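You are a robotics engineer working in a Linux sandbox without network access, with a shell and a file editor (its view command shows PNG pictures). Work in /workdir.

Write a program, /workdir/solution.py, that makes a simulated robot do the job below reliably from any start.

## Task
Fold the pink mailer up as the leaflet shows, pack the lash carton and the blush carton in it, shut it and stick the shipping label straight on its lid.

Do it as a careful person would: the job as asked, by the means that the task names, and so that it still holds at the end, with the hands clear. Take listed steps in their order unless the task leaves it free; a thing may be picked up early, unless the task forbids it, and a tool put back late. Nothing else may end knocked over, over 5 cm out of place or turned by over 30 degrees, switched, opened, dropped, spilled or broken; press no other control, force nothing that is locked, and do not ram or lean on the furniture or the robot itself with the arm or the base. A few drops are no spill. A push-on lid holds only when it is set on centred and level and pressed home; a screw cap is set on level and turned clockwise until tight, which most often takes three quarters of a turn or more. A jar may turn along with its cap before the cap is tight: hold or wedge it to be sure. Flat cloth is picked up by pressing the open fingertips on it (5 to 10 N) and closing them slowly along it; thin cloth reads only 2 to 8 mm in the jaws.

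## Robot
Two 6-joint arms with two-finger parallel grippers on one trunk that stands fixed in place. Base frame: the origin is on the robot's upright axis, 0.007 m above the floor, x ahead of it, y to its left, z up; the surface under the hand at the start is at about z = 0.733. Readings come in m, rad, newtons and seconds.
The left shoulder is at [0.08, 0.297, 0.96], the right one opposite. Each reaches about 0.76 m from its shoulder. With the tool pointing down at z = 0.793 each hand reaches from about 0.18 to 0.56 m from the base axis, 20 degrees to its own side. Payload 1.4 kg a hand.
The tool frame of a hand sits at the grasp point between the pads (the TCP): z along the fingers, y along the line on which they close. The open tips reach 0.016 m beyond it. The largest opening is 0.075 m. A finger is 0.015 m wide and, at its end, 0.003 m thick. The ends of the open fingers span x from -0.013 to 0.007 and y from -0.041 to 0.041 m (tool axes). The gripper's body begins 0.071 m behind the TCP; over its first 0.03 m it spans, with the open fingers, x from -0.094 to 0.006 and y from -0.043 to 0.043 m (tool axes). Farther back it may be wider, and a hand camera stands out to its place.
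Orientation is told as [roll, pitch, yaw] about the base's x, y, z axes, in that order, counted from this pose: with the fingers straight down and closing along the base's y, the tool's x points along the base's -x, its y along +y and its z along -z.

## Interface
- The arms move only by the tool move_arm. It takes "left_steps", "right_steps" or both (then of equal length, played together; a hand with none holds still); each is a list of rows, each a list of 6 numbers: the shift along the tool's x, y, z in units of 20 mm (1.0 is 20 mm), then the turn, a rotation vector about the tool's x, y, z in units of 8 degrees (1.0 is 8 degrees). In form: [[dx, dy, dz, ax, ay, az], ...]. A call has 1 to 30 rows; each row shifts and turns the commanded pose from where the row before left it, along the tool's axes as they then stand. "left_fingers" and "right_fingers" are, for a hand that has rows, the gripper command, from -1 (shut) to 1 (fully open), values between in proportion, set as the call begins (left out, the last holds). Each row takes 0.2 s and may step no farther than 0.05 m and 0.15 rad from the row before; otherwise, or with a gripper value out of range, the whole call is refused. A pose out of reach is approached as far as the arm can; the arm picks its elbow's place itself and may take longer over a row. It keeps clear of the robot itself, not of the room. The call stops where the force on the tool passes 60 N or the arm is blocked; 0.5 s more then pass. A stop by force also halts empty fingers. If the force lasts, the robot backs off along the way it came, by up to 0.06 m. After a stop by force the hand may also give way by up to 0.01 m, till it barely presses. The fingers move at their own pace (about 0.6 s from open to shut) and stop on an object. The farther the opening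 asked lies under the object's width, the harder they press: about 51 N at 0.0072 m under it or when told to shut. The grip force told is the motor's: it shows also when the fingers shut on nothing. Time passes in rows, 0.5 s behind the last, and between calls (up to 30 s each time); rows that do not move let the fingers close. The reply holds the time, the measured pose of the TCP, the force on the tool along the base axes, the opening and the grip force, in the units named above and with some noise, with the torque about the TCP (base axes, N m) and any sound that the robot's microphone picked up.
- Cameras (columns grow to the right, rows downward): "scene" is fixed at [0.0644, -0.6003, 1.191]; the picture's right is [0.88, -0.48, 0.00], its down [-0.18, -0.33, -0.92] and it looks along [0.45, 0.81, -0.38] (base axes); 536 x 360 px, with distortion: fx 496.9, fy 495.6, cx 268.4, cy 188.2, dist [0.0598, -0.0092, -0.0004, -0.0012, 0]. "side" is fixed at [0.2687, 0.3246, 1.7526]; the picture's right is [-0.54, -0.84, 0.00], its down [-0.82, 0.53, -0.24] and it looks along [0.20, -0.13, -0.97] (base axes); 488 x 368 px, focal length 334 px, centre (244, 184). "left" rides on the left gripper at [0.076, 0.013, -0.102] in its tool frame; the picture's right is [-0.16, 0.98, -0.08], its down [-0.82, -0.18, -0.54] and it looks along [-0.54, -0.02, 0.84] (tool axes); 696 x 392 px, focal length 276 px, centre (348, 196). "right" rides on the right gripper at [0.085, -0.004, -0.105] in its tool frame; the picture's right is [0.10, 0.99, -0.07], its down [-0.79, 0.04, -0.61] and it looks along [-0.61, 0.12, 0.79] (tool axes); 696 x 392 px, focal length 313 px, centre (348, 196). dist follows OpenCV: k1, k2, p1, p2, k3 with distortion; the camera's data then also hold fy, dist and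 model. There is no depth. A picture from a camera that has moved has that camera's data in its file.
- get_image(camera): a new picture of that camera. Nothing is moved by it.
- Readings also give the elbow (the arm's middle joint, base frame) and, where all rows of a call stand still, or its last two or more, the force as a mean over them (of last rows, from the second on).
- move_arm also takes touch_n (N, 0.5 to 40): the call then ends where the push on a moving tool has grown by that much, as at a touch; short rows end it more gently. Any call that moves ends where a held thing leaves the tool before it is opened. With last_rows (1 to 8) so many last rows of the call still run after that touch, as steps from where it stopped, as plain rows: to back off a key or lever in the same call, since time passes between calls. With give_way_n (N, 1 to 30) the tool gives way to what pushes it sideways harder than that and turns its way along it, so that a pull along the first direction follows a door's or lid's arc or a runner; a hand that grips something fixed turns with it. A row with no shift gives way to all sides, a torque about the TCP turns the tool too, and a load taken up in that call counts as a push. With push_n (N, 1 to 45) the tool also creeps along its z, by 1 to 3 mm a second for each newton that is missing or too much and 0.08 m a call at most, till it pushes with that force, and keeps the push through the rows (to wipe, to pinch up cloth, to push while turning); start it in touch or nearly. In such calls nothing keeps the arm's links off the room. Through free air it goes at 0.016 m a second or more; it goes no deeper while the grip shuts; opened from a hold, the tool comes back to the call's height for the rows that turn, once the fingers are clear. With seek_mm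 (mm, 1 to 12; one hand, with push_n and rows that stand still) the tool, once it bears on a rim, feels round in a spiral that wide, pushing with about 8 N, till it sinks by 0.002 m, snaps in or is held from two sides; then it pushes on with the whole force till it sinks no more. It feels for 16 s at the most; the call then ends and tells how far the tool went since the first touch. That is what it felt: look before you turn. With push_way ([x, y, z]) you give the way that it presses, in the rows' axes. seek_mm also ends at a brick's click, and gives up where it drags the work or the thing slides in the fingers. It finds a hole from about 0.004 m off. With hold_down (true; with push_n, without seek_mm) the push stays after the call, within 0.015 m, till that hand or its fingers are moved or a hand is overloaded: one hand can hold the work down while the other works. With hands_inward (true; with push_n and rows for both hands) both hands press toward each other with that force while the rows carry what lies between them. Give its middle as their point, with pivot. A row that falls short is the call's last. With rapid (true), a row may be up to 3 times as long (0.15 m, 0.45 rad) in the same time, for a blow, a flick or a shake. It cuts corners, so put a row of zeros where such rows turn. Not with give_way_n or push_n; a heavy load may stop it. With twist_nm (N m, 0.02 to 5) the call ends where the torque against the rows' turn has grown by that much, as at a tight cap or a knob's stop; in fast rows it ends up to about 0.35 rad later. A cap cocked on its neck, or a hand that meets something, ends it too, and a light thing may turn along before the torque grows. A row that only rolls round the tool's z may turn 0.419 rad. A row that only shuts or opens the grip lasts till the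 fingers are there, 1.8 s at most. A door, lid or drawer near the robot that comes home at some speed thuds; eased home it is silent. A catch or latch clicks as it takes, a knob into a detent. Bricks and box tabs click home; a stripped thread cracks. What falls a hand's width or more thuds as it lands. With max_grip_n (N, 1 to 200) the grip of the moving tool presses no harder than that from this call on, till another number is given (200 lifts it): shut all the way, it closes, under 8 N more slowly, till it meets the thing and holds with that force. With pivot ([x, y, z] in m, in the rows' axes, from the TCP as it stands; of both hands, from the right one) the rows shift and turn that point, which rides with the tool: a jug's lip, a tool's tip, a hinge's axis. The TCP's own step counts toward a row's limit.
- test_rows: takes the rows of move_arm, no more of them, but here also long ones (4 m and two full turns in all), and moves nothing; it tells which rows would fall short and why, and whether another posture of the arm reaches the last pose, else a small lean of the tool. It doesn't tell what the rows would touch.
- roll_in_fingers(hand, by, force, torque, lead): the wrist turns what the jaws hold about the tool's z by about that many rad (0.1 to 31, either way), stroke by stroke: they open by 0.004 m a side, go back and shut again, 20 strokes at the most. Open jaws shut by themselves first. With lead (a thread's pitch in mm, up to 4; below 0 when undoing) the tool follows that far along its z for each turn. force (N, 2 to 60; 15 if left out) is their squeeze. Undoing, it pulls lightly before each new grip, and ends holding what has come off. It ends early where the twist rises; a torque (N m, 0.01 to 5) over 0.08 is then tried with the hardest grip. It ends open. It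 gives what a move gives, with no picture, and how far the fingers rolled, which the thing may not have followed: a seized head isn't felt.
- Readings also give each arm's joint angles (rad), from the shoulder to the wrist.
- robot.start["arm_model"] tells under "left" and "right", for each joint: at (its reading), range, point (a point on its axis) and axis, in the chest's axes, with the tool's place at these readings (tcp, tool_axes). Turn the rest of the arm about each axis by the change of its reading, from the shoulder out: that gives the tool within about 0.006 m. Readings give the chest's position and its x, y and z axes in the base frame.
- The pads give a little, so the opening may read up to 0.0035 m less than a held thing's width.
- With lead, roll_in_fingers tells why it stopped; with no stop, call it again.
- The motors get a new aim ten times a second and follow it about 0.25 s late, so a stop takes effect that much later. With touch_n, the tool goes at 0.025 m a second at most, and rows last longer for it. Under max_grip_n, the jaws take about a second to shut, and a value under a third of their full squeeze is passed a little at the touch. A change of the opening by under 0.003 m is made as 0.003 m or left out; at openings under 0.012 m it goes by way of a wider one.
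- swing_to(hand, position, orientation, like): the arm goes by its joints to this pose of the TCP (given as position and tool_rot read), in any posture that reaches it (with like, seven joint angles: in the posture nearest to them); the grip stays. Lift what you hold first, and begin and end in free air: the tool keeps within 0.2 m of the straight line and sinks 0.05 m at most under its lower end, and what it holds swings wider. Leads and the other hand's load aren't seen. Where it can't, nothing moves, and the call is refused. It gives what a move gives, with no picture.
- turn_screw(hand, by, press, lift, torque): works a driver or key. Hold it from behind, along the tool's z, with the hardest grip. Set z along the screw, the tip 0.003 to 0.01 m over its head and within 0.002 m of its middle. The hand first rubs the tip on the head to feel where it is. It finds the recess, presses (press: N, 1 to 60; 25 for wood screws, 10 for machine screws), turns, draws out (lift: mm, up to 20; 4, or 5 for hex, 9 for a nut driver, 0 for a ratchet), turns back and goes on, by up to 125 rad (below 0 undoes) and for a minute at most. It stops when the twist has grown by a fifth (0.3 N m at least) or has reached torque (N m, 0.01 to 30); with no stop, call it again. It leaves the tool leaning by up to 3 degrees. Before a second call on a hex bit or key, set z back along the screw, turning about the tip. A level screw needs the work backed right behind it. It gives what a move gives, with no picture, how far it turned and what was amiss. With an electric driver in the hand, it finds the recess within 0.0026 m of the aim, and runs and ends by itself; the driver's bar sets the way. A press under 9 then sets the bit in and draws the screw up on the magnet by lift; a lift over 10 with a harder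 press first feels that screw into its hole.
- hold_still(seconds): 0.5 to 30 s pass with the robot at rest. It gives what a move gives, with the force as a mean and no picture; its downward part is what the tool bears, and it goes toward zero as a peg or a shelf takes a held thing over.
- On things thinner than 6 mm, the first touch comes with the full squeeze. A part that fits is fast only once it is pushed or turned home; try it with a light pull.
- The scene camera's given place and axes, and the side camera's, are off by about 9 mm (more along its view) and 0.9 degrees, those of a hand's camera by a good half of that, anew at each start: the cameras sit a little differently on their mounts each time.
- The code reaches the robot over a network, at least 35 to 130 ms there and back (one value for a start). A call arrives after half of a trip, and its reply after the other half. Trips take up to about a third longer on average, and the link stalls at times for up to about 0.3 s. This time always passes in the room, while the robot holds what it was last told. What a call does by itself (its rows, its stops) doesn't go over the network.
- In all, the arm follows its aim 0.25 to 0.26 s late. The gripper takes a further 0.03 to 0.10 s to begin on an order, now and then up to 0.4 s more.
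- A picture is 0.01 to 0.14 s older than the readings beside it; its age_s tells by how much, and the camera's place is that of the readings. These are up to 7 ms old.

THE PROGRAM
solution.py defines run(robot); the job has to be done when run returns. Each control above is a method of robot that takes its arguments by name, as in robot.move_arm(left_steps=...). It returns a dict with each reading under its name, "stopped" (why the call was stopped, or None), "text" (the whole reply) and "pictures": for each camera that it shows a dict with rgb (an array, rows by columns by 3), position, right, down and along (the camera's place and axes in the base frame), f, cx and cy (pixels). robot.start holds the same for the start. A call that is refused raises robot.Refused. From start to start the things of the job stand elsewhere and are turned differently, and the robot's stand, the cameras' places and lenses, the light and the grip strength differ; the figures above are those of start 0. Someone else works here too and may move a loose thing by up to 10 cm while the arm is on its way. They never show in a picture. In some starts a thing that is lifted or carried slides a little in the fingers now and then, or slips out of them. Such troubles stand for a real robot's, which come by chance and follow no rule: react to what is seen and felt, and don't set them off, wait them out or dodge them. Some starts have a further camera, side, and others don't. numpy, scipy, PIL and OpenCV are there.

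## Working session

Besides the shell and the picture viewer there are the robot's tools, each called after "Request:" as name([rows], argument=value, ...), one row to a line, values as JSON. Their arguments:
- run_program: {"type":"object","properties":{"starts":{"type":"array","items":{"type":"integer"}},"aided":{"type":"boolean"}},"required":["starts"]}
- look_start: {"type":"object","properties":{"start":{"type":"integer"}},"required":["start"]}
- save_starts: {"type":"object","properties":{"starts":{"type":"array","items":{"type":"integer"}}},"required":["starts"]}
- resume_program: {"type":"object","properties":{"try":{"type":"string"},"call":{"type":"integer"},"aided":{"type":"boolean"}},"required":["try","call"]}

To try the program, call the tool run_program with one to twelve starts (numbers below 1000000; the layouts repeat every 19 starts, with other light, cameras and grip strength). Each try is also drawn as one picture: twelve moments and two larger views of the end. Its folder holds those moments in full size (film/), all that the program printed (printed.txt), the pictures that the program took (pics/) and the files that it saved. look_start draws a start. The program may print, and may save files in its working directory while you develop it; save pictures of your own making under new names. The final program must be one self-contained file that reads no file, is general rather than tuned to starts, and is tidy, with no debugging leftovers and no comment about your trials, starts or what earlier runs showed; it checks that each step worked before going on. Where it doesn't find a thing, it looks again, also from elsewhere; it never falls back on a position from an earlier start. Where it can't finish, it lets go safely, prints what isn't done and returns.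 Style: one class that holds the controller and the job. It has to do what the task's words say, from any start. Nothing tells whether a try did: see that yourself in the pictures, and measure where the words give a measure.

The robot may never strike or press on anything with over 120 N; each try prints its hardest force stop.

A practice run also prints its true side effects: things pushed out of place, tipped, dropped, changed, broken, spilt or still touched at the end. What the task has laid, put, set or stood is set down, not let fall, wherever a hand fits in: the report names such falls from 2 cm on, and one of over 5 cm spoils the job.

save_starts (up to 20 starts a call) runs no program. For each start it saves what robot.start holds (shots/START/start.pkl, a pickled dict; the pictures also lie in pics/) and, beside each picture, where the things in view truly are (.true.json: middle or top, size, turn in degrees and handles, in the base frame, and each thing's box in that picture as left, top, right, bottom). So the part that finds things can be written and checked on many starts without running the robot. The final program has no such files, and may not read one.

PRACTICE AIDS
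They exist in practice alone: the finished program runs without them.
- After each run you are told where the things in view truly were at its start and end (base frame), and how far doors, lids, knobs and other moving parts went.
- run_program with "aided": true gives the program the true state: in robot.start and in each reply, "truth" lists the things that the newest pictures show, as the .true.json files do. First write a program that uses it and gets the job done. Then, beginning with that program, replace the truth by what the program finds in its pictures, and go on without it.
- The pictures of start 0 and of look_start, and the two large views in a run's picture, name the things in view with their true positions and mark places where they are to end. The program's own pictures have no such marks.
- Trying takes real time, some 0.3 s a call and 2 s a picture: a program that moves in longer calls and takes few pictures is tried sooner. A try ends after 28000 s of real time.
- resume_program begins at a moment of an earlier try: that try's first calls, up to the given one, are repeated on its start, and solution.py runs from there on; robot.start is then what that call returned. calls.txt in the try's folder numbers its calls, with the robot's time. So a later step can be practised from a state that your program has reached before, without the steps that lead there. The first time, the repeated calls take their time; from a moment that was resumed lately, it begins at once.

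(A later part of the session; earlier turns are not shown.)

```bash
cd /workdir && cat > t89.py <<'E'
import pickle,sys,glob,numpy as np
tot=0; rows=[]
for f in sorted(glob.glob('runs/10[0-3]*/log.pkl')+glob.glob('runs/09*/log.pkl')):
    L=pickle.load(open(f,'rb'))
    L=[x for x in L if 'left_gripper_width' in x[2]]
    for h in('left','right'):
        cmd=75; mx=200
        for i,(name,k,r,st) in enumerate(L[1:],1):
            p=L[i-1][2]; c0=cmd
            if h+'_fingers' in k and h+'_steps' in k: cmd=(k[h+'_fingers']+1)*37.5
            if 'max_grip_n' in k and h+'_steps' in k: mx=k['max_grip_n']
            w,w0=1e3*r[h+'_gripper_width'],1e3*p[h+'_gripper_width']
            if cmd<c0 and cmd>12: tot+=1
            still=h+'_steps' in k and np.abs(np.array(k[h+'_steps'])).max()<1e-3
            if (cmd>12 and cmd!=c0 and w<cmd-1.2) or (r['stopped'] and 'left the tool' in r['stopped'] and f'({h}' in r['stopped']):
                print(f[5:17],h[0],r.get('n'),'dt',round(r['time']-p['time'],1),'rows',len(k.get(h+'_steps',[])),'still' if still else '','cmd',round(c0,1),'->',round(cmd,1),'mx',mx,'w',round(w0,1),'->',round(w,1),'F',p[h+'_finger_force'],'->',r[h+'_finger_force'],(r['stopped'] or '')[11:16])
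print(tot)
E
python3 t89.py | cut -c1-140 | tail -50; python3 t87.py 102_start313 300 312 | cut -c1-120
```

```text
102_start303 l 318 dt 1.5 rows 3  cmd 75.0 -> 72.1 mx 4 w 74.6 -> 70.6 F 0.0 -> 0.1 
102_start303 r 192 dt 1.6 rows 1  cmd 38.0 -> 29.0 mx 200 w 38.0 -> 28.4 F 0.4 -> 6.2 row 1
102_start307 l 256 dt 0.8 rows 1  cmd 48.0 -> 38.0 mx 200 w 48.1 -> 35.8 F 0.7 -> 0.9 
102_start307 r 179 dt 0.9 rows 1  cmd 48.0 -> 38.0 mx 200 w 48.1 -> 36.4 F 0.7 -> 0.4 
102_start308 l 278 dt 1.3 rows 1  cmd 38.0 -> 29.0 mx 200 w 37.7 -> 27.4 F 0.7 -> 4.3 
102_start308 r 202 dt 1.5 rows 1  cmd 38.0 -> 29.0 mx 200 w 38.5 -> 27.8 F 1.0 -> 3.2 row 1
102_start312 l 329 dt 1.6 rows 4  cmd 75.0 -> 67.2 mx 4 w 75.0 -> 66.0 F 0.1 -> 0.1 
102_start313 l 46 dt 1.3 rows 3  cmd 75.0 -> 72.5 mx 4 w 74.8 -> 71.1 F 0.1 -> 0.0 
102_start313 l 300 dt 1.4 rows 3  cmd 75.0 -> 72.6 mx 7 w 74.8 -> 70.7 F 0.1 -> 0.0 
102_start313 r 461 dt 2.0 rows 4  cmd 44.0 -> 44.0 mx 200 w 44.2 -> 43.9 F 3.2 -> 1.1 row 4
103_start305 l 49 dt 1.2 rows 2 still cmd 47.3 -> 42.9 mx 200 w 47.3 -> 40.5 F 0.1 -> 39.0 row 2
103_start305 l 68 dt 1.2 rows 2 still cmd 58.0 -> 53.6 mx 200 w 58.1 -> 52.4 F 0.1 -> 47.4 row 2
103_start305 r 245 dt 0.9 rows 1  cmd 38.0 -> 29.0 mx 200 w 38.4 -> 27.2 F 0.4 -> 9.1 
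103_start306 l 49 dt 1.5 rows 2 still cmd 59.3 -> 54.9 mx 200 w 59.2 -> 54.3 F 0.1 -> 52.1 row 2
103_start306 l 298 dt 1.5 rows 1  cmd 48.0 -> 38.0 mx 200 w 48.4 -> 36.5 F 0.2 -> 0.5 
103_start306 l 299 dt 2.0 rows 1  cmd 38.0 -> 29.0 mx 200 w 36.5 -> 29.0 F 0.5 -> 3.7 row 1
103_start306 l 390 dt 1.4 rows 2 still cmd 59.5 -> 55.1 mx 200 w 59.6 -> 54.6 F 0.0 -> 51.3 row 2
103_start306 l 495 dt 1.0 rows 2  cmd 66.0 -> 44.0 mx 200 w 66.0 -> 42.5 F 0.6 -> 3.6 
103_start306 r 207 dt 1.8 rows 7  cmd 30.0 -> 0.0 mx 200 w 30.1 -> 0.0 F 0.4 -> 43.5 row 4
103_start308 l 47 dt 1.2 rows 2 still cmd 58.2 -> 53.8 mx 200 w 58.1 -> 52.9 F 0.2 -> 49.6 row 2
103_start308 l 64 dt 2.1 rows 2 still cmd 50.0 -> 45.6 mx 200 w 50.0 -> 45.5 F 0.1 -> 1.5 row 2
103_start310 l 389 dt 1.6 rows 2 still cmd 52.6 -> 48.2 mx 200 w 52.5 -> 45.9 F 0.0 -> 43.7 row 2
103_start313 l 372 dt 1.4 rows 3  cmd 75.0 -> 72.8 mx 7 w 74.8 -> 70.7 F 0.1 -> 0.0 
103_start315 l 271 dt 2.6 rows 1  cmd 38.0 -> 29.0 mx 200 w 38.0 -> 28.7 F 0.2 -> 1.5 row 1
103_start315 l 449 dt 1.8 rows 4  cmd 44.0 -> 44.0 mx 200 w 44.6 -> 43.9 F 2.6 -> 0.4 row 4
103_start317 l 334 dt 0.8 rows 1  cmd 48.0 -> 38.0 mx 200 w 48.1 -> 36.0 F 1.1 -> 0.7 
103_start317 l 439 dt 1.1 rows 2 still cmd 55.0 -> 50.6 mx 200 w 54.8 -> 48.1 F 0.0 -> 38.0 row 2
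103_start317 l 549 dt 2.3 rows 8  cmd 44.0 -> 44.0 mx 200 w 44.7 -> 44.1 F 3.2 -> 0.8 row 5
103_start317 r 254 dt 1.4 rows 1  cmd 38.0 -> 29.0 mx 200 w 38.3 -> 27.3 F 0.3 -> 2.9 row 1
103_start319 l 81 dt 1.0 rows 2 still cmd 56.3 -> 51.9 mx 200 w 56.0 -> 50.7 F 0.1 -> 50.4 row 2
103_start319 l 101 dt 1.0 rows 2 still cmd 45.9 -> 41.5 mx 200 w 45.6 -> 40.0 F 0.2 -> 46.7 
103_start319 l 370 dt 1.6 rows 2 still cmd 45.0 -> 40.6 mx 200 w 45.1 -> 39.5 F 0.1 -> 50.3 row 2
103_start319 l 626 dt 1.3 rows 2 still cmd 57.1 -> 52.7 mx 200 w 57.1 -> 51.0 F 0.1 -> 47.2 
103_start319 l 683 dt 1.0 rows 2 still cmd 56.2 -> 51.8 mx 200 w 55.7 -> 50.7 F 0.0 -> 51.3 row 2
103_start319 l 835 dt 1.1 rows 2 still cmd 56.4 -> 52.0 mx 200 w 56.0 -> 50.7 F 0.0 -> 50.8 row 2
103_start319 l 919 dt 1.2 rows 2 still cmd 56.9 -> 52.5 mx 200 w 57.1 -> 52.6 F 0.1 -> 4.2 row 2
103_start319 l 1081 dt 1.0 rows 2 still cmd 56.8 -> 52.4 mx 200 w 56.3 -> 52.1 F 0.0 -> 13.0 row 2
103_start319 l 1111 dt 1.1 rows 2 still cmd 56.3 -> 51.9 mx 200 w 56.0 -> 51.0 F 0.1 -> 51.8 row 2
103_start319 l 1318 dt 1.3 rows 2 still cmd 56.0 -> 51.6 mx 200 w 55.7 -> 50.7 F 0.0 -> 51.9 row 2
103_start319 l 1445 dt 1.0 rows 2 still cmd 57.0 -> 52.6 mx 200 w 56.8 -> 51.0 F 0.1 -> 47.2 
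103_start319 l 1523 dt 1.3 rows 2 still cmd 56.4 -> 52.0 mx 200 w 56.3 -> 50.7 F 0.2 -> 50.9 
103_start319 l 1604 dt 1.1 rows 2 still cmd 56.1 -> 51.7 mx 200 w 55.7 -> 50.7 F 0.1 -> 52.0 row 2
103_start319 l 1664 dt 1.2 rows 2 still cmd 56.2 -> 51.8 mx 200 w 55.7 -> 50.7 F 0.0 -> 52.0 row 2
103_start319 l 1721 dt 1.1 rows 2 still cmd 56.3 -> 51.9 mx 200 w 56.0 -> 51.0 F 0.1 -> 52.2 row 2
103_start319 r 237 dt 1.6 rows 1  cmd 38.0 -> 29.0 mx 200 w 38.1 -> 29.4 F 0.7 -> 1.5 row 1
103_start320 l 48 dt 1.2 rows 2 still cmd 48.1 -> 43.7 mx 200 w 48.3 -> 43.9 F 0.0 -> 3.0 row 2
103_start320 l 369 dt 1.7 rows 2 still cmd 55.8 -> 51.4 mx 200 w 55.9 -> 51.9 F 0.0 -> 0.0 row 2
103_start320 l 374 dt 1.5 rows 2 still cmd 53.9 -> 49.5 mx 200 w 53.8 -> 47.1 F 0.2 -> 38.7 row 2
103_start321 l 47 dt 1.6 rows 2 still cmd 48.9 -> 44.5 mx 200 w 49.1 -> 44.6 F 0.0 -> 2.9 row 2
1111
300 428.1 move_arm cmd 72.6 max None rows 3 w 0.0707 F 0.0 None []
301 428.8 move_arm cmd nan max None rows 1 w 0.0707 F 0.1 None []
302 429.8 move_arm cmd nan max None rows 2 w 0.0707 F 0.1 None []
303 432.6 move_arm cmd 0.0 max 4 rows 4 w 0.0473 F 2.3 None []
304 433.6 move_arm cmd nan max None rows 2 w 0.0473 F 2.2 None []
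305 437.4 move_arm cmd nan max None rows 16 w 0.0473 F 2.7 None []
306 438.6 move_arm cmd nan max None rows 3 w 0.0473 F 2.6 None []
307 440.6 move_arm cmd nan max None rows 7 w 0.0473 F 2.7 None []
308 441.8 move_arm cmd nan max None rows 3 w 0.0473 F 2.0 None []
309 442.6 move_arm cmd nan max None rows 1 w 0.0473 F 3.0 None []
310 443.4 move_arm cmd nan max None rows 1 w 0.0473 F 2.5 None []
311 444.9 move_arm cmd nan max None rows 1 w 0.0428 F 12.3 None ['heard: crack']
312 446.7 move_arm cmd 52.8 max None rows 6 w 0.0527 F 0.0 None []
```

```bash
cd /workdir && awk '/state.*lside/{p=1} p' runs/103_start319/out.txt | sed -E 's/ F\[[^]]*\]//; s/ box.*//; s/np.float64//; s/(\.[0-9])[0-9]+/\1/g; s/shipping.*//' | tr -s ' ' | sed -z 's/\n g / | /g' | cut -c1-260 | head -42; python3 - <<'E'
import pickle
for s in (305,306,308,310,313,315,316,317,318,319,320,321):
    L=pickle.load(open(f'/workdir/runs/103_start{s}/log.pkl','rb'))
    T={}
    for x in L[:40]: T.update({t['name']:t for t in x[2].get('truth') or []})
    print(s,[[round(1e3*v,1) for v in T[n+' carton']['size']] for n in('lash','blush')])
E
```

```text
== state 345 lside
 lash [-511. -113. 8.] -38 0 blush [-392. -78. 9.] 33 0 
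[353 480.5] over (18, (-17.4)) l[-1 0 2] w67.8 | 47.4 47.9 0.1 | 46.4 46.8 0.0 | 45.4 45.9 0.1 | 44.5 44.8 0.1 | 43.5 43.7 0.1 | 42.5 42.8 0.1 | 41.5 42.0 0.4
 ! 370 503.1 ['stopped in row 2 (left hand): the held thing left the tool; the commanded pose is now the measured one'] | 40.6 39.5 49.7
[371 503.8] grip l[ 0 -1 -1] w39.5
[372 504.8] up l[ 0 -2 -5] w39.5
[379 516.0] down l[0 0 0] w39.5
lash [29. 6.8 2.7] 1 [89.6 43.4] [86.6 38.2] -1.7
 lash [25. 4. 11.] -179 0 blush [-392. -78. 9.] 33 0 
[388 530.6] over (18, (7.6)) l[-1 1 0] w75.0 | 58.1 58.0 0.1 | 57.1 57.1 0.0 | 56.1 56.0 0.1 | 55.2 54.9 0.0 | 54.2 54.0 0.0 | 53.2 52.9 0.1 | 52.2 52.6 3.3
[403 546.6] grip l[ 0 -1 0] w52.6
[404 547.6] up l[ 0 -2 -3] w52.6
[412 563.4] down l[-1 1 0] w52.6
lash [28.9 6.3 2.7] 0 [89.6 43.4] [84.6 38.4] -1.5
 lash [25. 4. 11.] 180 0 blush [-46. 3. 12.] 180 0 
[421 576.4] over (18, (6.9)) l[-1 0 -1] w70.6 | 58.1 58.2 0.0 | 57.1 57.1 0.1 | 56.1 56.3 0.0 | 55.1 55.1 0.0 | 54.1 54.3 0.0 | 53.1 53.1 0.6 | 52.2 52.9 3.3
[436 592.2] grip l[-1 0 -1] w52.9
[437 593.0] up l[-1 -2 -6] w52.9
[442 596.8] down l[1 0 3] w52.9
lash [29.1 6.8 2.7] 0 [89.6 43.4] [85.9 38.4] -0.9
 lash [25. 4. 11.] 180 0 blush [-48. 3. 12.] -178 0 
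[451 609.4] over (18, (6.6)) l[0 0 1] w69.7 | 57.7 57.7 0.1 | 56.7 56.5 0.0 | 55.7 55.7 0.0 | 54.7 54.6 0.1 | 53.8 53.8 0.0 | 52.8 52.9 1.5 | 52.1 52.6 4.5
[466 625.0] grip l[-1 -1 0] w52.6
[467 625.8] up l[-1 -3 -5] w52.6
[470 628.1] down l[-1 0 3] w52.6
lash [29.3 7.4 2.7] 1 [89.6 43.4] [85.8 38.4] -1.0
 lash [25. 4. 11.] 180 0 blush [-49. 2. 12.] -179 0 
[479 640.6] over (18, (7.2)) l[ 0 -1 1] w69.7 | 57.3 57.7 0.0 | 56.3 56.5 0.0 | 55.3 55.7 0.0 | 54.3 54.6 0.1 | 53.4 53.5 0.1 | 52.4 52.1 12.7
[492 654.1] grip l[ 0 -1 0] w52.1
[493 654.9] up l[-2 -2 -6] w52.1
[497 658.0] down l[2 0 4] w52.1
lash [28.4 6.7 2.7] 0 [89.6 43.4] [85.6 38.3] -0.9
 lash [25. 5. 11.] -180 0 blush [-48. 3. 12.] -179 0 
[506 670.6] over (18, (6.6)) l[0 1 1] w70.0 | 58.0 57.7 0.1 | 57.0 56.5 0.5 | 56.1 55.7 0.0 | 55.1 54.6 0.0 | 54.1 53.8 0.0 | 53.1 53.1 1.6 | 52.4 52.9 3.8
[521 686.9] grip l[0 1 1] w52.9
[522 687.7] up l[-1 0 -5] w52.9
[525 690.0] down l[-2 -1 1] w52.9
lash [29.6 7. 2.7] 1 [89.6 43.4] [85.9 38.3] -1.1
 lash [25. 5. 11.] -180 0 blush [-50. 1. 12.] -178 0 
[534 702.8] over (18, (6.8)) l[0 0 0] w68.9 | 56.8 56.5 0.1 | 55.8 55.7 0.1 | 54.9 54.6 0.1 | 53.9 53.8 0.8 | 53.0 52.9 0.5 | 52.1 52.6 3.6
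[547 715.7] grip l[-1 -1 -1] w52.6
[548 716.5] up l[-1 -2 -6] w52.6
305 [[93.0, 44.0, 18.0], [55.0, 55.0, 17.0]]
306 [[89.0, 42.0, 17.0], [56.0, 56.0, 19.0]]
308 [[98.0, 46.0, 16.0], [55.0, 55.0, 17.0]]
310 [[101.0, 48.0, 16.0], [51.0, 51.0, 18.0]]
313 [[101.0, 48.0, 18.0], [50.0, 50.0, 18.0]]
315 [[100.0, 47.0, 16.0], [53.0, 53.0, 17.0]]
316 [[97.0, 46.0, 17.0], [54.0, 54.0, 19.0]]
317 [[100.0, 47.0, 17.0], [52.0, 52.0, 19.0]]
318 [[97.0, 46.0, 18.0], [49.0, 49.0, 18.0]]
319 [[89.0, 42.0, 18.0], [53.0, 53.0, 18.0]]
320 [[93.0, 44.0, 18.0], [53.0, 53.0, 17.0]]
321 [[95.0, 45.0, 17.0], [48.0, 48.0, 18.0]]
```

```bash
cd /workdir && cat t79.py; python3 t79.py 103_start310 376 402 blush | cut -c1-170; python3 t79.py 103_start320 354 410 blush | cut -c1-170 | awk 'NR%2==0'; python3 t79.py 103_start310 58 73 blush | cut -c1-170
```

```text
from lib import *
import sys
L=pickle.load(open(f'runs/{sys.argv[1]}/log.pkl','rb')); T={}
for name,k,r,st in L:
    n=r.get('n',0); T.update({t['name']:t for t in r.get('truth') or []})
    if int(sys.argv[2])<=n<=int(sys.argv[3]) and 'left_position' in r:
        t=T[sys.argv[4]+' carton']; F=level_pose(*np.array(t['centre'])*1e3,t['yaw']*DEG); j=MailerJob.__new__(MailerJob); j.reading=r; P=invert(F)@j.read_tool('left')@pose(TIP)
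        print(n,r['time'],t['centre'],t['yaw'],t['tilt'],P[:3,3].round(),(P[:3,1]*100).round(),k.get('max_grip_n',''),round(r['left_gripper_width']*1e3,1),r['left_finger_force'],r['left_wrist_force'][2],[l for l in r['text'].split('\n') if 'heard' in l])
377 557.1 [0.597, 0.365, 0.752] -174.0 0 [-10.  -1.  30.] [   3. -100.   -2.]  74.6 0.0 1.5 []
378 557.9 [0.597, 0.365, 0.752] -174.0 0 [-8. -1. 26.] [   2. -100.   -2.]  74.6 0.1 0.4 []
379 559.0 [0.597, 0.365, 0.752] -174.0 0 [-9. -1.  3.] [   2. -100.   -2.]  74.6 0.0 1.0 []
380 560.3 [0.597, 0.365, 0.752] -174.0 0 [-8. -1.  2.] [   2. -100.   -2.] 200 56.5 0.1 0.1 []
381 561.5 [0.597, 0.366, 0.752] -174.0 0 [-8. -0.  2.] [   1. -100.   -2.] 200 52.5 0.1 1.3 []
382 562.6 [0.597, 0.366, 0.752] -174.0 0 [-8. -0.  1.] [   1. -100.   -2.] 200 55.5 0.1 0.2 []
383 563.6 [0.597, 0.367, 0.752] -175.0 0 [-7.  1.  1.] [   3. -100.   -2.] 200 51.5 0.1 0.9 []
384 564.7 [0.597, 0.367, 0.752] -175.0 0 [-8.  0.  0.] [   3. -100.   -2.] 200 54.6 0.1 0.8 []
385 566.7 [0.597, 0.367, 0.752] -175.0 0 [-8.  1.  1.] [   3. -100.   -2.] 200 50.4 0.2 0.5 []
386 567.7 [0.597, 0.367, 0.752] -175.0 0 [-8.  1.  1.] [   3. -100.   -2.] 200 53.4 0.1 0.7 []
387 573.6 [0.597, 0.367, 0.752] -175.0 0 [-8.  1.  0.] [   3. -100.   -2.] 200 49.4 0.1 0.4 []
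388 574.6 [0.597, 0.367, 0.752] -175.0 0 [-7.  0.  0.] [   3. -100.   -2.] 200 52.5 0.0 0.4 []
389 576.2 [0.597, 0.367, 0.752] -175.0 0 [-8.  1.  0.] [   3. -100.   -2.] 200 45.9 43.7 -0.2 ['heard: crack, crack']
390 577.1 [0.597, 0.367, 0.752] -175.0 0 [-7. -0.  0.] [   3. -100.   -2.] 200 45.9 44.3 -0.5 []
391 578.1 [0.588, 0.366, 0.77] -175.0 2 [-8. -0.  1.] [   3. -100.   -2.]  45.9 43.8 -1.9 []
392 581.6 [0.38, 0.247, 0.79] 92.0 1 [-6.  2. -1.] [   2. -100.   -3.]  45.9 44.3 -0.6 []
393 582.9 [0.379, 0.198, 0.826] 92.0 0 [-7.  2. -0.] [   2. -100.   -3.]  45.9 44.1 -2.0 []
394 584.3 [0.393, 0.082, 0.828] 92.0 1 [-8.  3. -0.] [   1. -100.   -3.]  45.9 44.0 0.9 []
395 585.6 [0.395, 0.081, 0.759] 92.0 1 [-8.  3. -0.] [   2. -100.   -2.]  45.9 43.9 0.0 []
396 586.4 [0.394, 0.077, 0.757] 92.0 1 [-10.   2.   0.] [   2. -100.   -3.]  45.9 44.4 0.3 []
397 587.3 [0.397, 0.075, 0.758] 92.0 1 [-9.  3.  0.] [   2. -100.   -2.]  45.9 43.8 -0.5 []
398 588.1 [0.4, 0.073, 0.761] 92.0 1 [-8.  2.  1.] [   2. -100.   -1.]  45.9 43.2 0.3 []
399 589.0 [0.399, 0.074, 0.76] 92.0 1 [-10.   3.   1.] [   2. -100.   -1.]  45.9 43.7 -0.2 []
400 589.9 [0.398, 0.075, 0.756] 92.0 1 [-10.   3.  -0.] [   2. -100.   -2.]  45.9 43.2 0.0 []
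401 591.8 [0.398, 0.075, 0.755] 92.0 0 [-12.   4.  81.] [   2. -100.   -1.]  55.8 0.1 -1.6 []
402 592.6 [0.398, 0.075, 0.755] 92.0 0 [-12.   4.  84.] [   2. -100.   -1.]  55.8 0.0 -0.7 []
355 492.1 [0.651, 0.378, 0.755] -75.0 0 [-2. 12. 24.] [-100.    0.    1.]  74.9 0.0 -0.3 []
357 493.9 [0.651, 0.378, 0.755] -75.0 0 [-2. 11. -7.] [-100.    0.    1.]  74.9 0.0 -1.1 []
359 496.3 [0.65, 0.382, 0.755] -74.0 0 [ 3. 12. -7.] [-100.    2.    1.] 200 55.9 0.1 -0.9 []
361 498.4 [0.65, 0.382, 0.755] -74.0 0 [ 3. 11. -7.] [-100.    2.    1.] 200 54.9 0.0 0.0 []
363 500.6 [0.65, 0.382, 0.755] -74.0 0 [ 3. 11. -7.] [-100.    2.    1.] 200 54.9 0.0 0.4 []
365 502.8 [0.65, 0.381, 0.755] -74.0 0 [ 2. 12. -6.] [-100.    2.    1.] 200 54.0 0.1 0.3 []
367 504.8 [0.65, 0.381, 0.755] -74.0 0 [ 2. 12. -7.] [-100.    2.    1.] 200 52.8 0.0 -0.3 []
369 507.5 [0.649, 0.381, 0.755] -74.0 0 [ 2. 13. -6.] [-100.    2.    1.] 200 51.9 0.0 0.2 []
371 509.3 [0.649, 0.381, 0.755] -74.0 0 [ 2. 13. -7.] [-100.    2.    1.] 200 54.7 0.1 1.7 []
373 511.3 [0.65, 0.38, 0.755] -74.0 0 [ 2. 12. -7.] [-100.    2.    1.] 200 53.8 0.2 1.5 []
375 513.6 [0.649, 0.38, 0.755] -75.0 0 [ 1. 13. -7.] [-100.    0.    1.] 200 47.1 38.3 1.2 []
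377 516.4 [0.547, 0.45, 0.779] -73.0 1 [ 0. 13. -6.] [-100.    1.    1.]  47.1 38.6 -1.2 []
379 518.6 [0.55, 0.451, 0.76] -73.0 0 [-1. 14. -8.] [-100.    1.    1.]  47.1 38.3 -0.7 []
381 520.2 [0.549, 0.451, 0.761] -74.0 1 [-1. 14. -6.] [-100.   -0.    1.]  47.1 38.6 -3.3 []
383 522.8 [0.549, 0.451, 0.755] -74.0 0 [-2. 17. 82.] [-100.   -0.    1.]  57.2 0.1 -1.7 []
385 526.4 [0.549, 0.451, 0.755] -74.0 0 [ 345. -275.  119.] [-50.  87.  -0.]  75.0 0.0 -2.2 []
388 531.8 [0.549, 0.451, 0.755] -74.0 0 [ -0. -42.  83.] [-100.    1.   -1.]  75.0 0.1 -1.2 []
391 534.0 [0.549, 0.451, 0.755] -74.0 0 [-3.  8. 22.] [-100.    2.    0.]  75.0 0.1 0.1 []
393 536.1 [0.549, 0.451, 0.755] -74.0 0 [-3.  8. -3.] [-100.    2.    0.] 200 59.1 0.1 0.2 []
395 538.3 [0.549, 0.452, 0.755] -74.0 0 [-2.  7. -5.] [-100.    2.    0.] 200 58.0 0.1 -0.5 []
397 540.5 [0.549, 0.452, 0.755] -74.0 0 [-2.  7. -5.] [-100.    2.    0.] 200 57.0 0.1 -0.2 []
399 542.7 [0.548, 0.453, 0.755] -74.0 0 [-1.  8. -5.] [-100.    2.    0.] 200 56.0 0.1 0.5 []
401 544.7 [0.548, 0.453, 0.755] -74.0 0 [-1.  8. -5.] [-100.    2.    0.] 200 54.9 0.1 0.6 []
403 546.8 [0.548, 0.454, 0.755] -74.0 0 [-0.  8. -5.] [-100.    2.    0.] 200 54.0 0.1 -0.2 []
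405 549.0 [0.548, 0.454, 0.755] -74.0 0 [-0.  8. -5.] [-100.    2.    0.] 200 53.0 0.1 -0.4 []
407 551.0 [0.548, 0.454, 0.755] -74.0 0 [ 0.  7. -6.] [-100.    2.    0.] 200 52.2 0.0 -0.2 []
409 553.0 [0.545, 0.453, 0.781] -74.0 1 [ 0.  7. -5.] [-100.    2.    0.]  48.8 3.7 -2.2 []
58 65.2 [0.713, 0.104, 0.752] -174.0 0 [-4.  3. 16.] [  -2. -100.   -4.]  70.6 0.0 -1.8 []
59 66.0 [0.713, 0.104, 0.752] -174.0 0 [-4.  3. 16.] [  -2. -100.   -4.]  70.6 0.0 0.0 []
60 66.9 [0.713, 0.104, 0.752] -174.0 0 [-3.  4. 16.] [  -1. -100.   -4.]  70.6 0.1 0.3 []
61 68.0 [0.713, 0.104, 0.752] -174.0 0 [-5.  5. -1.] [  -1. -100.   -4.]  70.6 0.0 3.3 []
62 69.2 [0.713, 0.106, 0.752] -175.0 0 [-5.  5. -1.] [   1. -100.   -4.] 200 55.7 0.1 2.8 []
63 70.5 [0.714, 0.107, 0.752] -176.0 0 [-5.  6. -0.] [   3. -100.   -4.] 200 50.9 1.9 1.7 []
64 71.6 [0.714, 0.107, 0.752] -176.0 0 [-6.  7. -0.] [   3. -100.   -4.] 200 54.9 0.0 1.5 []
65 72.9 [0.714, 0.106, 0.752] -176.0 0 [-6.  6. -0.] [   3. -100.   -4.] 200 50.6 3.7 2.0 []
66 74.0 [0.702, 0.11, 0.754] -176.0 3 [-6.  7.  2.] [   3. -100.   -2.]  50.6 3.8 -3.1 []
67 77.0 [0.596, 0.367, 0.768] -172.0 5 [-8.  0. -3.] [   4. -100.   -3.]  50.6 3.7 -2.7 []
68 78.5 [0.599, 0.368, 0.753] -173.0 1 [-8.  2. -4.] [   5. -100.   -3.]  50.6 3.9 0.6 []
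69 79.4 [0.598, 0.367, 0.753] -173.0 1 [-8.  2. -3.] [   4. -100.   -3.]  50.6 3.5 -2.5 []
70 80.3 [0.597, 0.366, 0.758] -174.0 2 [-9.  2. -2.] [   5. -100.   -3.]  50.6 3.6 -1.5 []
71 81.1 [0.598, 0.366, 0.761] -174.0 2 [-9.  2. -2.] [   5. -100.   -3.]  50.6 3.9 -4.0 []
72 82.0 [0.597, 0.365, 0.758] -174.0 2 [-8. -0. -4.] [   4. -100.   -3.]  50.6 3.9 1.2 []
73 83.9 [0.597, 0.365, 0.752] -174.0 0 [-15.   1.  92.] [   4. -100.   -3.]  60.6 0.1 -2.4 []
```

```bash
cd /workdir && cat > t90.py <<'E'
import pickle,sys,glob,numpy as np
for f in sorted(glob.glob('runs/10[0-2]*/log.pkl')+glob.glob('runs/0[6-9]*/log.pkl')):
    L=pickle.load(open(f,'rb')); T={}
    for x in L[:60]: T.update({t['name']:t for t in x[2].get('truth') or []})
    L=[x for x in L if 'left_gripper_width' in x[2]]
    h='left'; cmd=75; mx=200; seq=[]
    for i,(name,k,r,st) in enumerate(L[1:],1):
        if h+'_fingers' in k and h+'_steps' in k: cmd=(k[h+'_fingers']+1)*37.5
        if 'max_grip_n' in k and h+'_steps' in k: mx=k['max_grip_n']
        w=1e3*r[h+'_gripper_width']
        if cmd==0 and mx<20 and w>36: seq.append((w,r[h+'_finger_force'])); m=mx
        elif seq:
            print(f[5:17],'max',m,[round(1e3*T[n+' carton']['size'][1]) for n in('lash','blush') if n+' carton' in T],f'w {seq[0][0]:.1f}..{seq[-1][0]:.1f} F',*[s[1] for s in seq]); seq=[]
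E
python3 t90.py | cut -c1-140
```

```text
081_start9/l max 8 [48, 50] w 48.4..48.4 F 9.4 9.1 10.0 9.6 9.4 9.9 9.0
087_start107 max 8 [46, 54] w 52.1..52.1 F 6.1 5.8 6.0 5.7
087_start19/ max 8 [44, 56] w 55.0..55.0 F 6.5 5.5 5.9 5.8
088_start107 max 8 [46, 54] w 52.1..52.1 F 5.4 5.4 5.3 5.3
088_start19/ max 8 [44, 56] w 55.0..55.0 F 5.8 6.7 5.9 6.2
089_start107 max 8 [46, 54] w 52.1..52.1 F 5.9 5.7 5.7 4.8
089_start21/ max 8 [42, 56] w 55.5..55.5 F 9.0 9.0 9.4 9.0
090_start22/ max 8 [45, 51] w 44.5..44.5 F 7.7 7.7 7.0 8.0
090_start26/ max 8 [49, 48] w 47.4..47.1 F 7.0 6.7 6.9 6.8
090_start26/ max 8 [49, 48] w 46.5..46.5 F 8.6 9.0 9.1 9.7
093_start22/ max 8 [45, 51] w 44.5..44.5 F 7.8 7.9 7.4 7.7
093_start28/ max 8 [48, 50] w 49.3..49.3 F 6.5 6.6 6.9 6.6
093_start28/ max 8 [48, 50] w 47.5..47.5 F 10.8 10.7 10.4 10.8
094_start22/ max 8 [45, 51] w 44.2..44.2 F 10.4 10.3 10.9 10.3 10.7 10.0 10.2
094_start22/ max 8 [45, 51] w 50.6..50.6 F 10.5 11.7 11.0 10.9
094_start22/ max 8 [45, 51] w 50.6..50.6 F 10.8 11.2 10.9 11.1 11.4 11.2 11.0
095_start200 max 8 [42, 50] w 41.0..41.0 F 4.8 4.3 4.7 4.7 5.2 4.7 5.1 4.8
095_start201 max 8 [47, 53] w 52.5..42.0 F 8.2 0.1
095_start201 max 8 [47, 53] w 52.2..52.2 F 9.5 9.7 10.2 10.1 10.1 10.4 10.0
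096_start200 max 8 [42, 50] w 41.0..41.0 F 5.0 4.9 4.4 4.8 5.3
096_start201 max 8 [47, 53] w 52.5..52.5 F 7.3 7.9 8.2 7.9 7.9 8.2 7.8
099_start301 max 8 [44, 53] w 43.7..43.7 F 9.0 8.6 9.2 8.6 9.2
099_start301 max 8 [44, 53] w 43.7..43.7 F 9.1 8.6 8.2 9.0 7.9 8.4 8.2 8.9 8.7 8.5
099_start301 max 8 [44, 53] w 52.1..52.1 F 7.7 7.6 7.4 8.0 7.8 8.0
099_start301 max 8 [44, 53] w 52.3..52.3 F 6.7 6.6 6.9 6.4 6.9 7.1 6.8 6.8 7.3
099_start302 max 8 [45, 48] w 44.3..44.3 F 11.0 11.6 11.1 11.2 11.6 11.3 11.7 11.5
099_start302 max 8 [45, 48] w 44.5..44.5 F 7.5 7.4 7.0 6.8 6.9 6.8 7.0 7.8 7.3 7.2
099_start302 max 8 [45, 48] w 47.7..47.7 F 11.7 11.2 11.1 11.0 10.9 10.8 11.3 11.1 11.4
099_start303 max 8 [43, 49] w 42.5..42.5 F 8.1 7.3 7.5 7.6 7.7 8.1
099_start303 max 8 [43, 49] w 48.2..48.2 F 9.9 10.5 11.1 10.6 10.6 10.5 10.0 10.3
099_start306 max 8 [42, 56] w 55.7..55.7 F 8.7 9.8 9.0 8.9 9.0 9.6 9.2
099_start306 max 8 [42, 56] w 41.8..41.4 F 7.7 7.6 6.5
099_start306 max 8 [42, 56] w 41.8..41.8 F 6.9 7.3 7.6 7.5 7.3 8.0 6.8 7.6 8.4
099_start306 max 8 [42, 56] w 55.7..55.7 F 7.4 7.3 7.2
099_start306 max 8 [42, 56] w 55.7..55.7 F 6.7 7.8 8.3
099_start306 max 8 [42, 56] w 55.7..55.7 F 6.9 7.0 7.8
100_start303 max 8 [43, 49] w 42.4..42.4 F 11.2 11.5 11.6 11.1 10.9
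100_start303 max 8 [43, 49] w 48.2..48.3 F 10.5 10.3 10.6 10.8 10.6 10.0 10.5
100_start304 max 8 [44, 56] w 54.5..54.5 F 9.6 9.5 10.2 9.8 9.8
100_start304 max 8 [44, 56] w 42.8..42.8 F 9.6 9.4 9.8 9.6 9.9 8.9 9.4 9.7 9.5
100_start304 max 8 [44, 56] w 54.7..54.7 F 9.2 9.7 9.2 9.4 9.5 9.5 9.7 9.5 9.4 9.6
100_start304 max 8 [44, 56] w 47.7..47.7 F 0.0
100_start305 max 8 [44, 55] w 43.5..43.5 F 7.0 7.5 7.7 7.3 7.5
100_start307 max 8 [45, 51] w 45.0..45.0 F 5.2 4.7 5.2 4.9 5.4 5.5
100_start308 max 8 [46, 55] w 54.4..54.4 F 7.7 7.6 7.8 7.5 7.9
100_start308 max 8 [46, 55] w 45.9..45.9 F 9.8 9.6 10.1 9.4 9.6 9.7 9.4
100_start309 max 8 [48, 50] w 47.1..47.1 F 9.0 9.3 8.6 8.8 9.4 8.8 9.2
100_start309 max 8 [48, 50] w 49.3..49.3 F 7.2 6.7 7.1 6.2 6.7
100_start311 max 8 [49, 48] w 48.3..48.3 F 6.9 7.4 6.8 7.5 6.8
100_start311 max 8 [49, 48] w 48.0..48.0 F 5.3 5.4 5.5 5.6 5.1
100_start312 max 8 [43, 49] w 48.8..48.8 F 7.2 7.4 7.4 7.1 7.1
100_start312 max 8 [43, 49] w 42.5..42.5 F 8.0 7.2 7.5 7.4 7.3 7.3 7.5 7.6 7.4
100_start312 max 8 [43, 49] w 48.5..48.5 F 10.7 11.2 11.3 10.4 10.7 10.9 10.6 10.8 11.3
100_start312 max 8 [43, 49] w 46.5..46.5 F 0.0
100_start313 max 8 [48, 50] w 47.9..47.9 F 7.7 7.8 7.2 7.2 7.3 7.6 8.3
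100_start313 max 8 [48, 50] w 43.9..43.9 F 5.9 6.4 6.4 6.5 6.4 6.3 7.0
100_start313 max 8 [48, 50] w 43.2..43.2 F 6.4 6.3 6.9 6.2 6.0 6.9 6.4 6.1 6.3
100_start313 max 8 [48, 50] w 48.3..48.3 F 6.0 6.1 5.8 5.7 6.1 5.7 5.9 6.0 5.9
100_start313 max 8 [48, 50] w 51.0..51.0 F 0.1
100_start314 max 8 [42, 50] w 37.7..37.7 F 5.2 5.1 5.4 5.4 5.0 5.0
102_start303 max 4 [43, 49] w 42.5..42.5 F 7.3 7.7 7.6 7.3 7.9 7.8 7.6 7.6
102_start303 max 4 [43, 49] w 48.5..48.5 F 5.7 5.9 6.1 5.9 5.6 5.6 5.9 5.8
102_start303 max 4 [43, 49] w 42.6..42.6 F 6.6 6.4 6.8 6.7 6.1 6.2 6.4 6.9
102_start303 max 4 [43, 49] w 48.3..48.3 F 6.4 6.9 6.2 7.0 6.5 5.9 6.3 6.6 6.9
102_start303 max 4 [43, 49] w 51.0..51.0 F 0.1
102_start304 max 4 [44, 56] w 55.1..55.1 F 4.2 5.2 4.6 4.7 5.3
102_start304 max 4 [44, 56] w 43.2..43.2 F 4.7 4.8 4.8 4.9 5.1 4.9 5.2 5.0 4.7
102_start304 max 4 [44, 56] w 55.1..55.1 F 4.8 4.6 4.8 4.5 5.0 4.8 4.7 4.9 4.4 5.3
102_start304 max 4 [44, 56] w 48.1..48.1 F 0.0
102_start305 max 4 [44, 55] w 43.9..43.9 F 4.8 4.1 4.5 4.5 4.2
102_start305 max 4 [44, 55] w 54.1..54.1 F 7.5 7.5 7.8 7.4 7.6
102_start307 max 4 [45, 51] w 44.9..44.9 F 6.4 6.7 6.4 6.6 6.6
102_start307 max 4 [45, 51] w 44.9..44.9 F 6.2 5.6 5.9 5.9 6.4 6.7 6.1 5.7 6.6 6.1
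102_start307 max 4 [45, 51] w 51.0..51.0 F 5.3 5.6 5.6 5.8 5.5 5.5 6.0
102_start307 max 4 [45, 51] w 50.8..50.8 F 4.8 4.2 4.8 4.7 4.7 4.5 4.1 4.6 4.8 4.3
102_start307 max 4 [45, 51] w 47.3..47.3 F 0.1
102_start308 max 4 [46, 55] w 54.8..54.8 F 3.0 3.8 3.3 2.9 3.7 3.1
102_start308 max 4 [46, 55] w 46.2..46.2 F 2.4 3.3 3.5 3.1 3.2 2.9
102_start308 max 4 [46, 55] w 46.2..46.2 F 3.1 3.4 3.7 3.3 3.4 3.3 3.1 3.6 3.2
102_start308 max 4 [46, 55] w 54.8..54.8 F 2.5 3.7 3.1 2.9 3.2 3.6 3.3 3.3 3.6 3.5
102_start308 max 4 [46, 55] w 49.6..49.6 F 0.1
102_start309 max 4 [48, 50] w 46.8..46.8 F 4.1 3.9 4.1 4.3 3.7
102_start309 max 4 [48, 50] w 49.3..49.3 F 6.9 6.2 6.5 6.6 6.9 6.9
102_start309 max 4 [48, 50] w 46.6..46.6 F 4.1 4.3 4.4 5.6 4.7 4.7 4.9 4.8 4.5
102_start309 max 4 [48, 50] w 49.3..49.3 F 6.6 6.8 6.6 6.4 6.3 6.7 6.9 6.6 6.8
102_start309 max 4 [48, 50] w 49.3..49.5 F 7.2 6.5 6.4 6.4 6.4 4.1 4.5 4.1 4.1
102_start309 max 4 [48, 50] w 46.4..46.4 F 6.5 7.1 6.3 6.6 6.2
102_start310 max 4 [48, 51] w 47.0..47.0 F 7.7 7.4 7.2 7.3 7.1
102_start310 max 4 [48, 51] w 50.2..50.2 F 7.1 7.3 7.8 7.1 7.2 7.2 6.6 7.3
102_start310 max 4 [48, 51] w 47.4..47.4 F 4.9 3.5 4.6 4.4 4.9 4.2 4.0 4.6 3.4 3.9
102_start310 max 4 [48, 51] w 50.7..50.7 F 4.3 3.8 3.5 3.9 3.8 3.7 3.9 4.4 4.1 4.1 3.8
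102_start310 max 4 [48, 51] w 47.5..47.5 F 4.3 3.5 4.3 3.8 4.4 4.1
102_start310 max 4 [48, 51] w 50.2..50.2 F 7.3 7.5 7.3 7.7 7.4 7.0 7.3
102_start310 max 4 [48, 51] w 45.0..45.0 F 0.0
102_start311 max 4 [49, 48] w 48.6..48.6 F 3.3 3.7 3.6 3.7 3.0 3.4
102_start311 max 4 [49, 48] w 48.0..48.0 F 7.0 6.6 6.5 6.6 6.6
102_start311 max 4 [49, 48] w 48.5..48.5 F 6.9 6.2 6.4 6.6 6.8 6.4 6.6 7.1 6.5
102_start311 max 4 [49, 48] w 47.9..47.9 F 6.7 6.6 6.7 6.5 6.6 6.6 6.8 6.7 6.4
102_start311 max 4 [49, 48] w 49.9..49.9 F 0.1
102_start312 max 4 [43, 49] w 49.0..49.0 F 4.4 4.7 4.5 4.6 4.6
102_start312 max 4 [43, 49] w 42.5..42.5 F 6.9 7.3 7.3 7.0 6.9 7.7 7.3
102_start312 max 4 [43, 49] w 42.6..42.6 F 7.1 6.6 7.1 6.2 6.3 6.2 7.3 6.3 6.8
102_start312 max 4 [43, 49] w 48.8..48.8 F 6.9 6.6 6.9 6.9 6.9 6.8 7.0 6.6 7.0 6.7
102_start312 max 4 [43, 49] w 46.8..46.8 F 0.0
102_start313 max 4 [48, 50] w 47.9..47.9 F 7.3 7.7 7.9 8.1 4.8
102_start313 max 4 [48, 50] w 46.9..46.9 F 4.8 5.6 4.9 4.9 4.9
102_start313 max 4 [48, 50] w 47.3..42.8 F 2.3 2.2 2.7 2.6 2.7 2.0 3.0 2.5 12.3
102_start313 max 4 [48, 50] w 47.3..47.3 F 7.1 6.9 7.0 7.3 7.2 7.3 7.1 7.0 6.8
102_start313 max 4 [48, 50] w 51.0..51.0 F 0.1
102_start314 max 4 [42, 50] w 40.7..40.7 F 3.3 3.5 3.9 3.4 3.6 3.4
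102_start314 max 4 [42, 50] w 39.2..39.2 F 4.0 4.7 4.5 4.1 5.1 4.9 4.6 5.1 4.7 4.5
102_start314 max 4 [42, 50] w 48.8..48.8 F 3.8 3.7 3.9 4.0 3.9 3.6 4.1 3.5 3.9 3.9 4.4
102_start314 max 4 [42, 50] w 50.0..50.0 F 0.1
```

```bash
cd /workdir && cat build.sh && cat > dev/e31.py <<'E'
def experiment(j,tag):
    j.survey(); gauge(j)
    for name in CARTONS:
        j.find_carton(name); frame,grasp=j.choose_grasp(name); w=j.cartons[name][1][1]; wide=min(75,w+24)
        j.move(fingers={"left": wide}, speed=200, left=[j.on_carton(frame, grasp, up) for up in (50, 25)])
        j.settle("left", within=2)
        j.move(speed=80, left=[j.on_carton(frame, grasp)])
        dprint(name,'true',j.robot.T[name+' carton']['size'],'est',round(w,1),'lean',grasp[0])
        def g(start,cmd,mx):
            j.move(fingers={"left":start},left=[j.goal["left"]]*2); t=j.reading['time']
            j.move(fingers={"left":cmd},squeeze=mx,left=[j.goal["left"]]*4)
            return f'{j.opening("left"):.1f}/{j.reading["left_finger_force"]}/{j.reading["time"]-t:.1f}s'
        dprint('  A5 near',*[g(w+7,0,5) for _ in range(5)])
        dprint('  A5 wide',*[g(wide,0,5) for _ in range(5)])
        dprint('  C5',*[g(w+7,w-3,5) for _ in range(5)])
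        dprint('  A2',*[g(w+7,0,2) for _ in range(5)])
        dprint('  A8',*[g(wide,0,8) for _ in range(5)])
        dprint('  up',*[g(w+7,0,f) for f in (7,10,14,18,24,32,40,200,5)])
        j.move(fingers={"left": wide}, left=[j.goal["left"]] * 3 + [j.on_carton(frame, grasp, 80)])
E
./build.sh dev/e31.py && tail -3 solution.py
```

```text
#!/bin/bash
# build.sh exp.py : dev build ; build.sh : final
cd /workdir
if [ -n "$1" ]; then cat src/[a-y]_*.py dev/devlib.py $@ > solution.py; echo "K=${K:-99}" >> solution.py; cat src/[a-y]_*.py dev/devlib.py > lib.py; else cat src/*.py > solution.py; fi
python3 -m py_compile solution.py
        dprint('  up',*[g(w+7,0,f) for f in (7,10,14,18,24,32,40,200,5)])
        j.move(fingers={"left": wide}, left=[j.goal["left"]] * 3 + [j.on_carton(frame, grasp, 80)])
K=99
```

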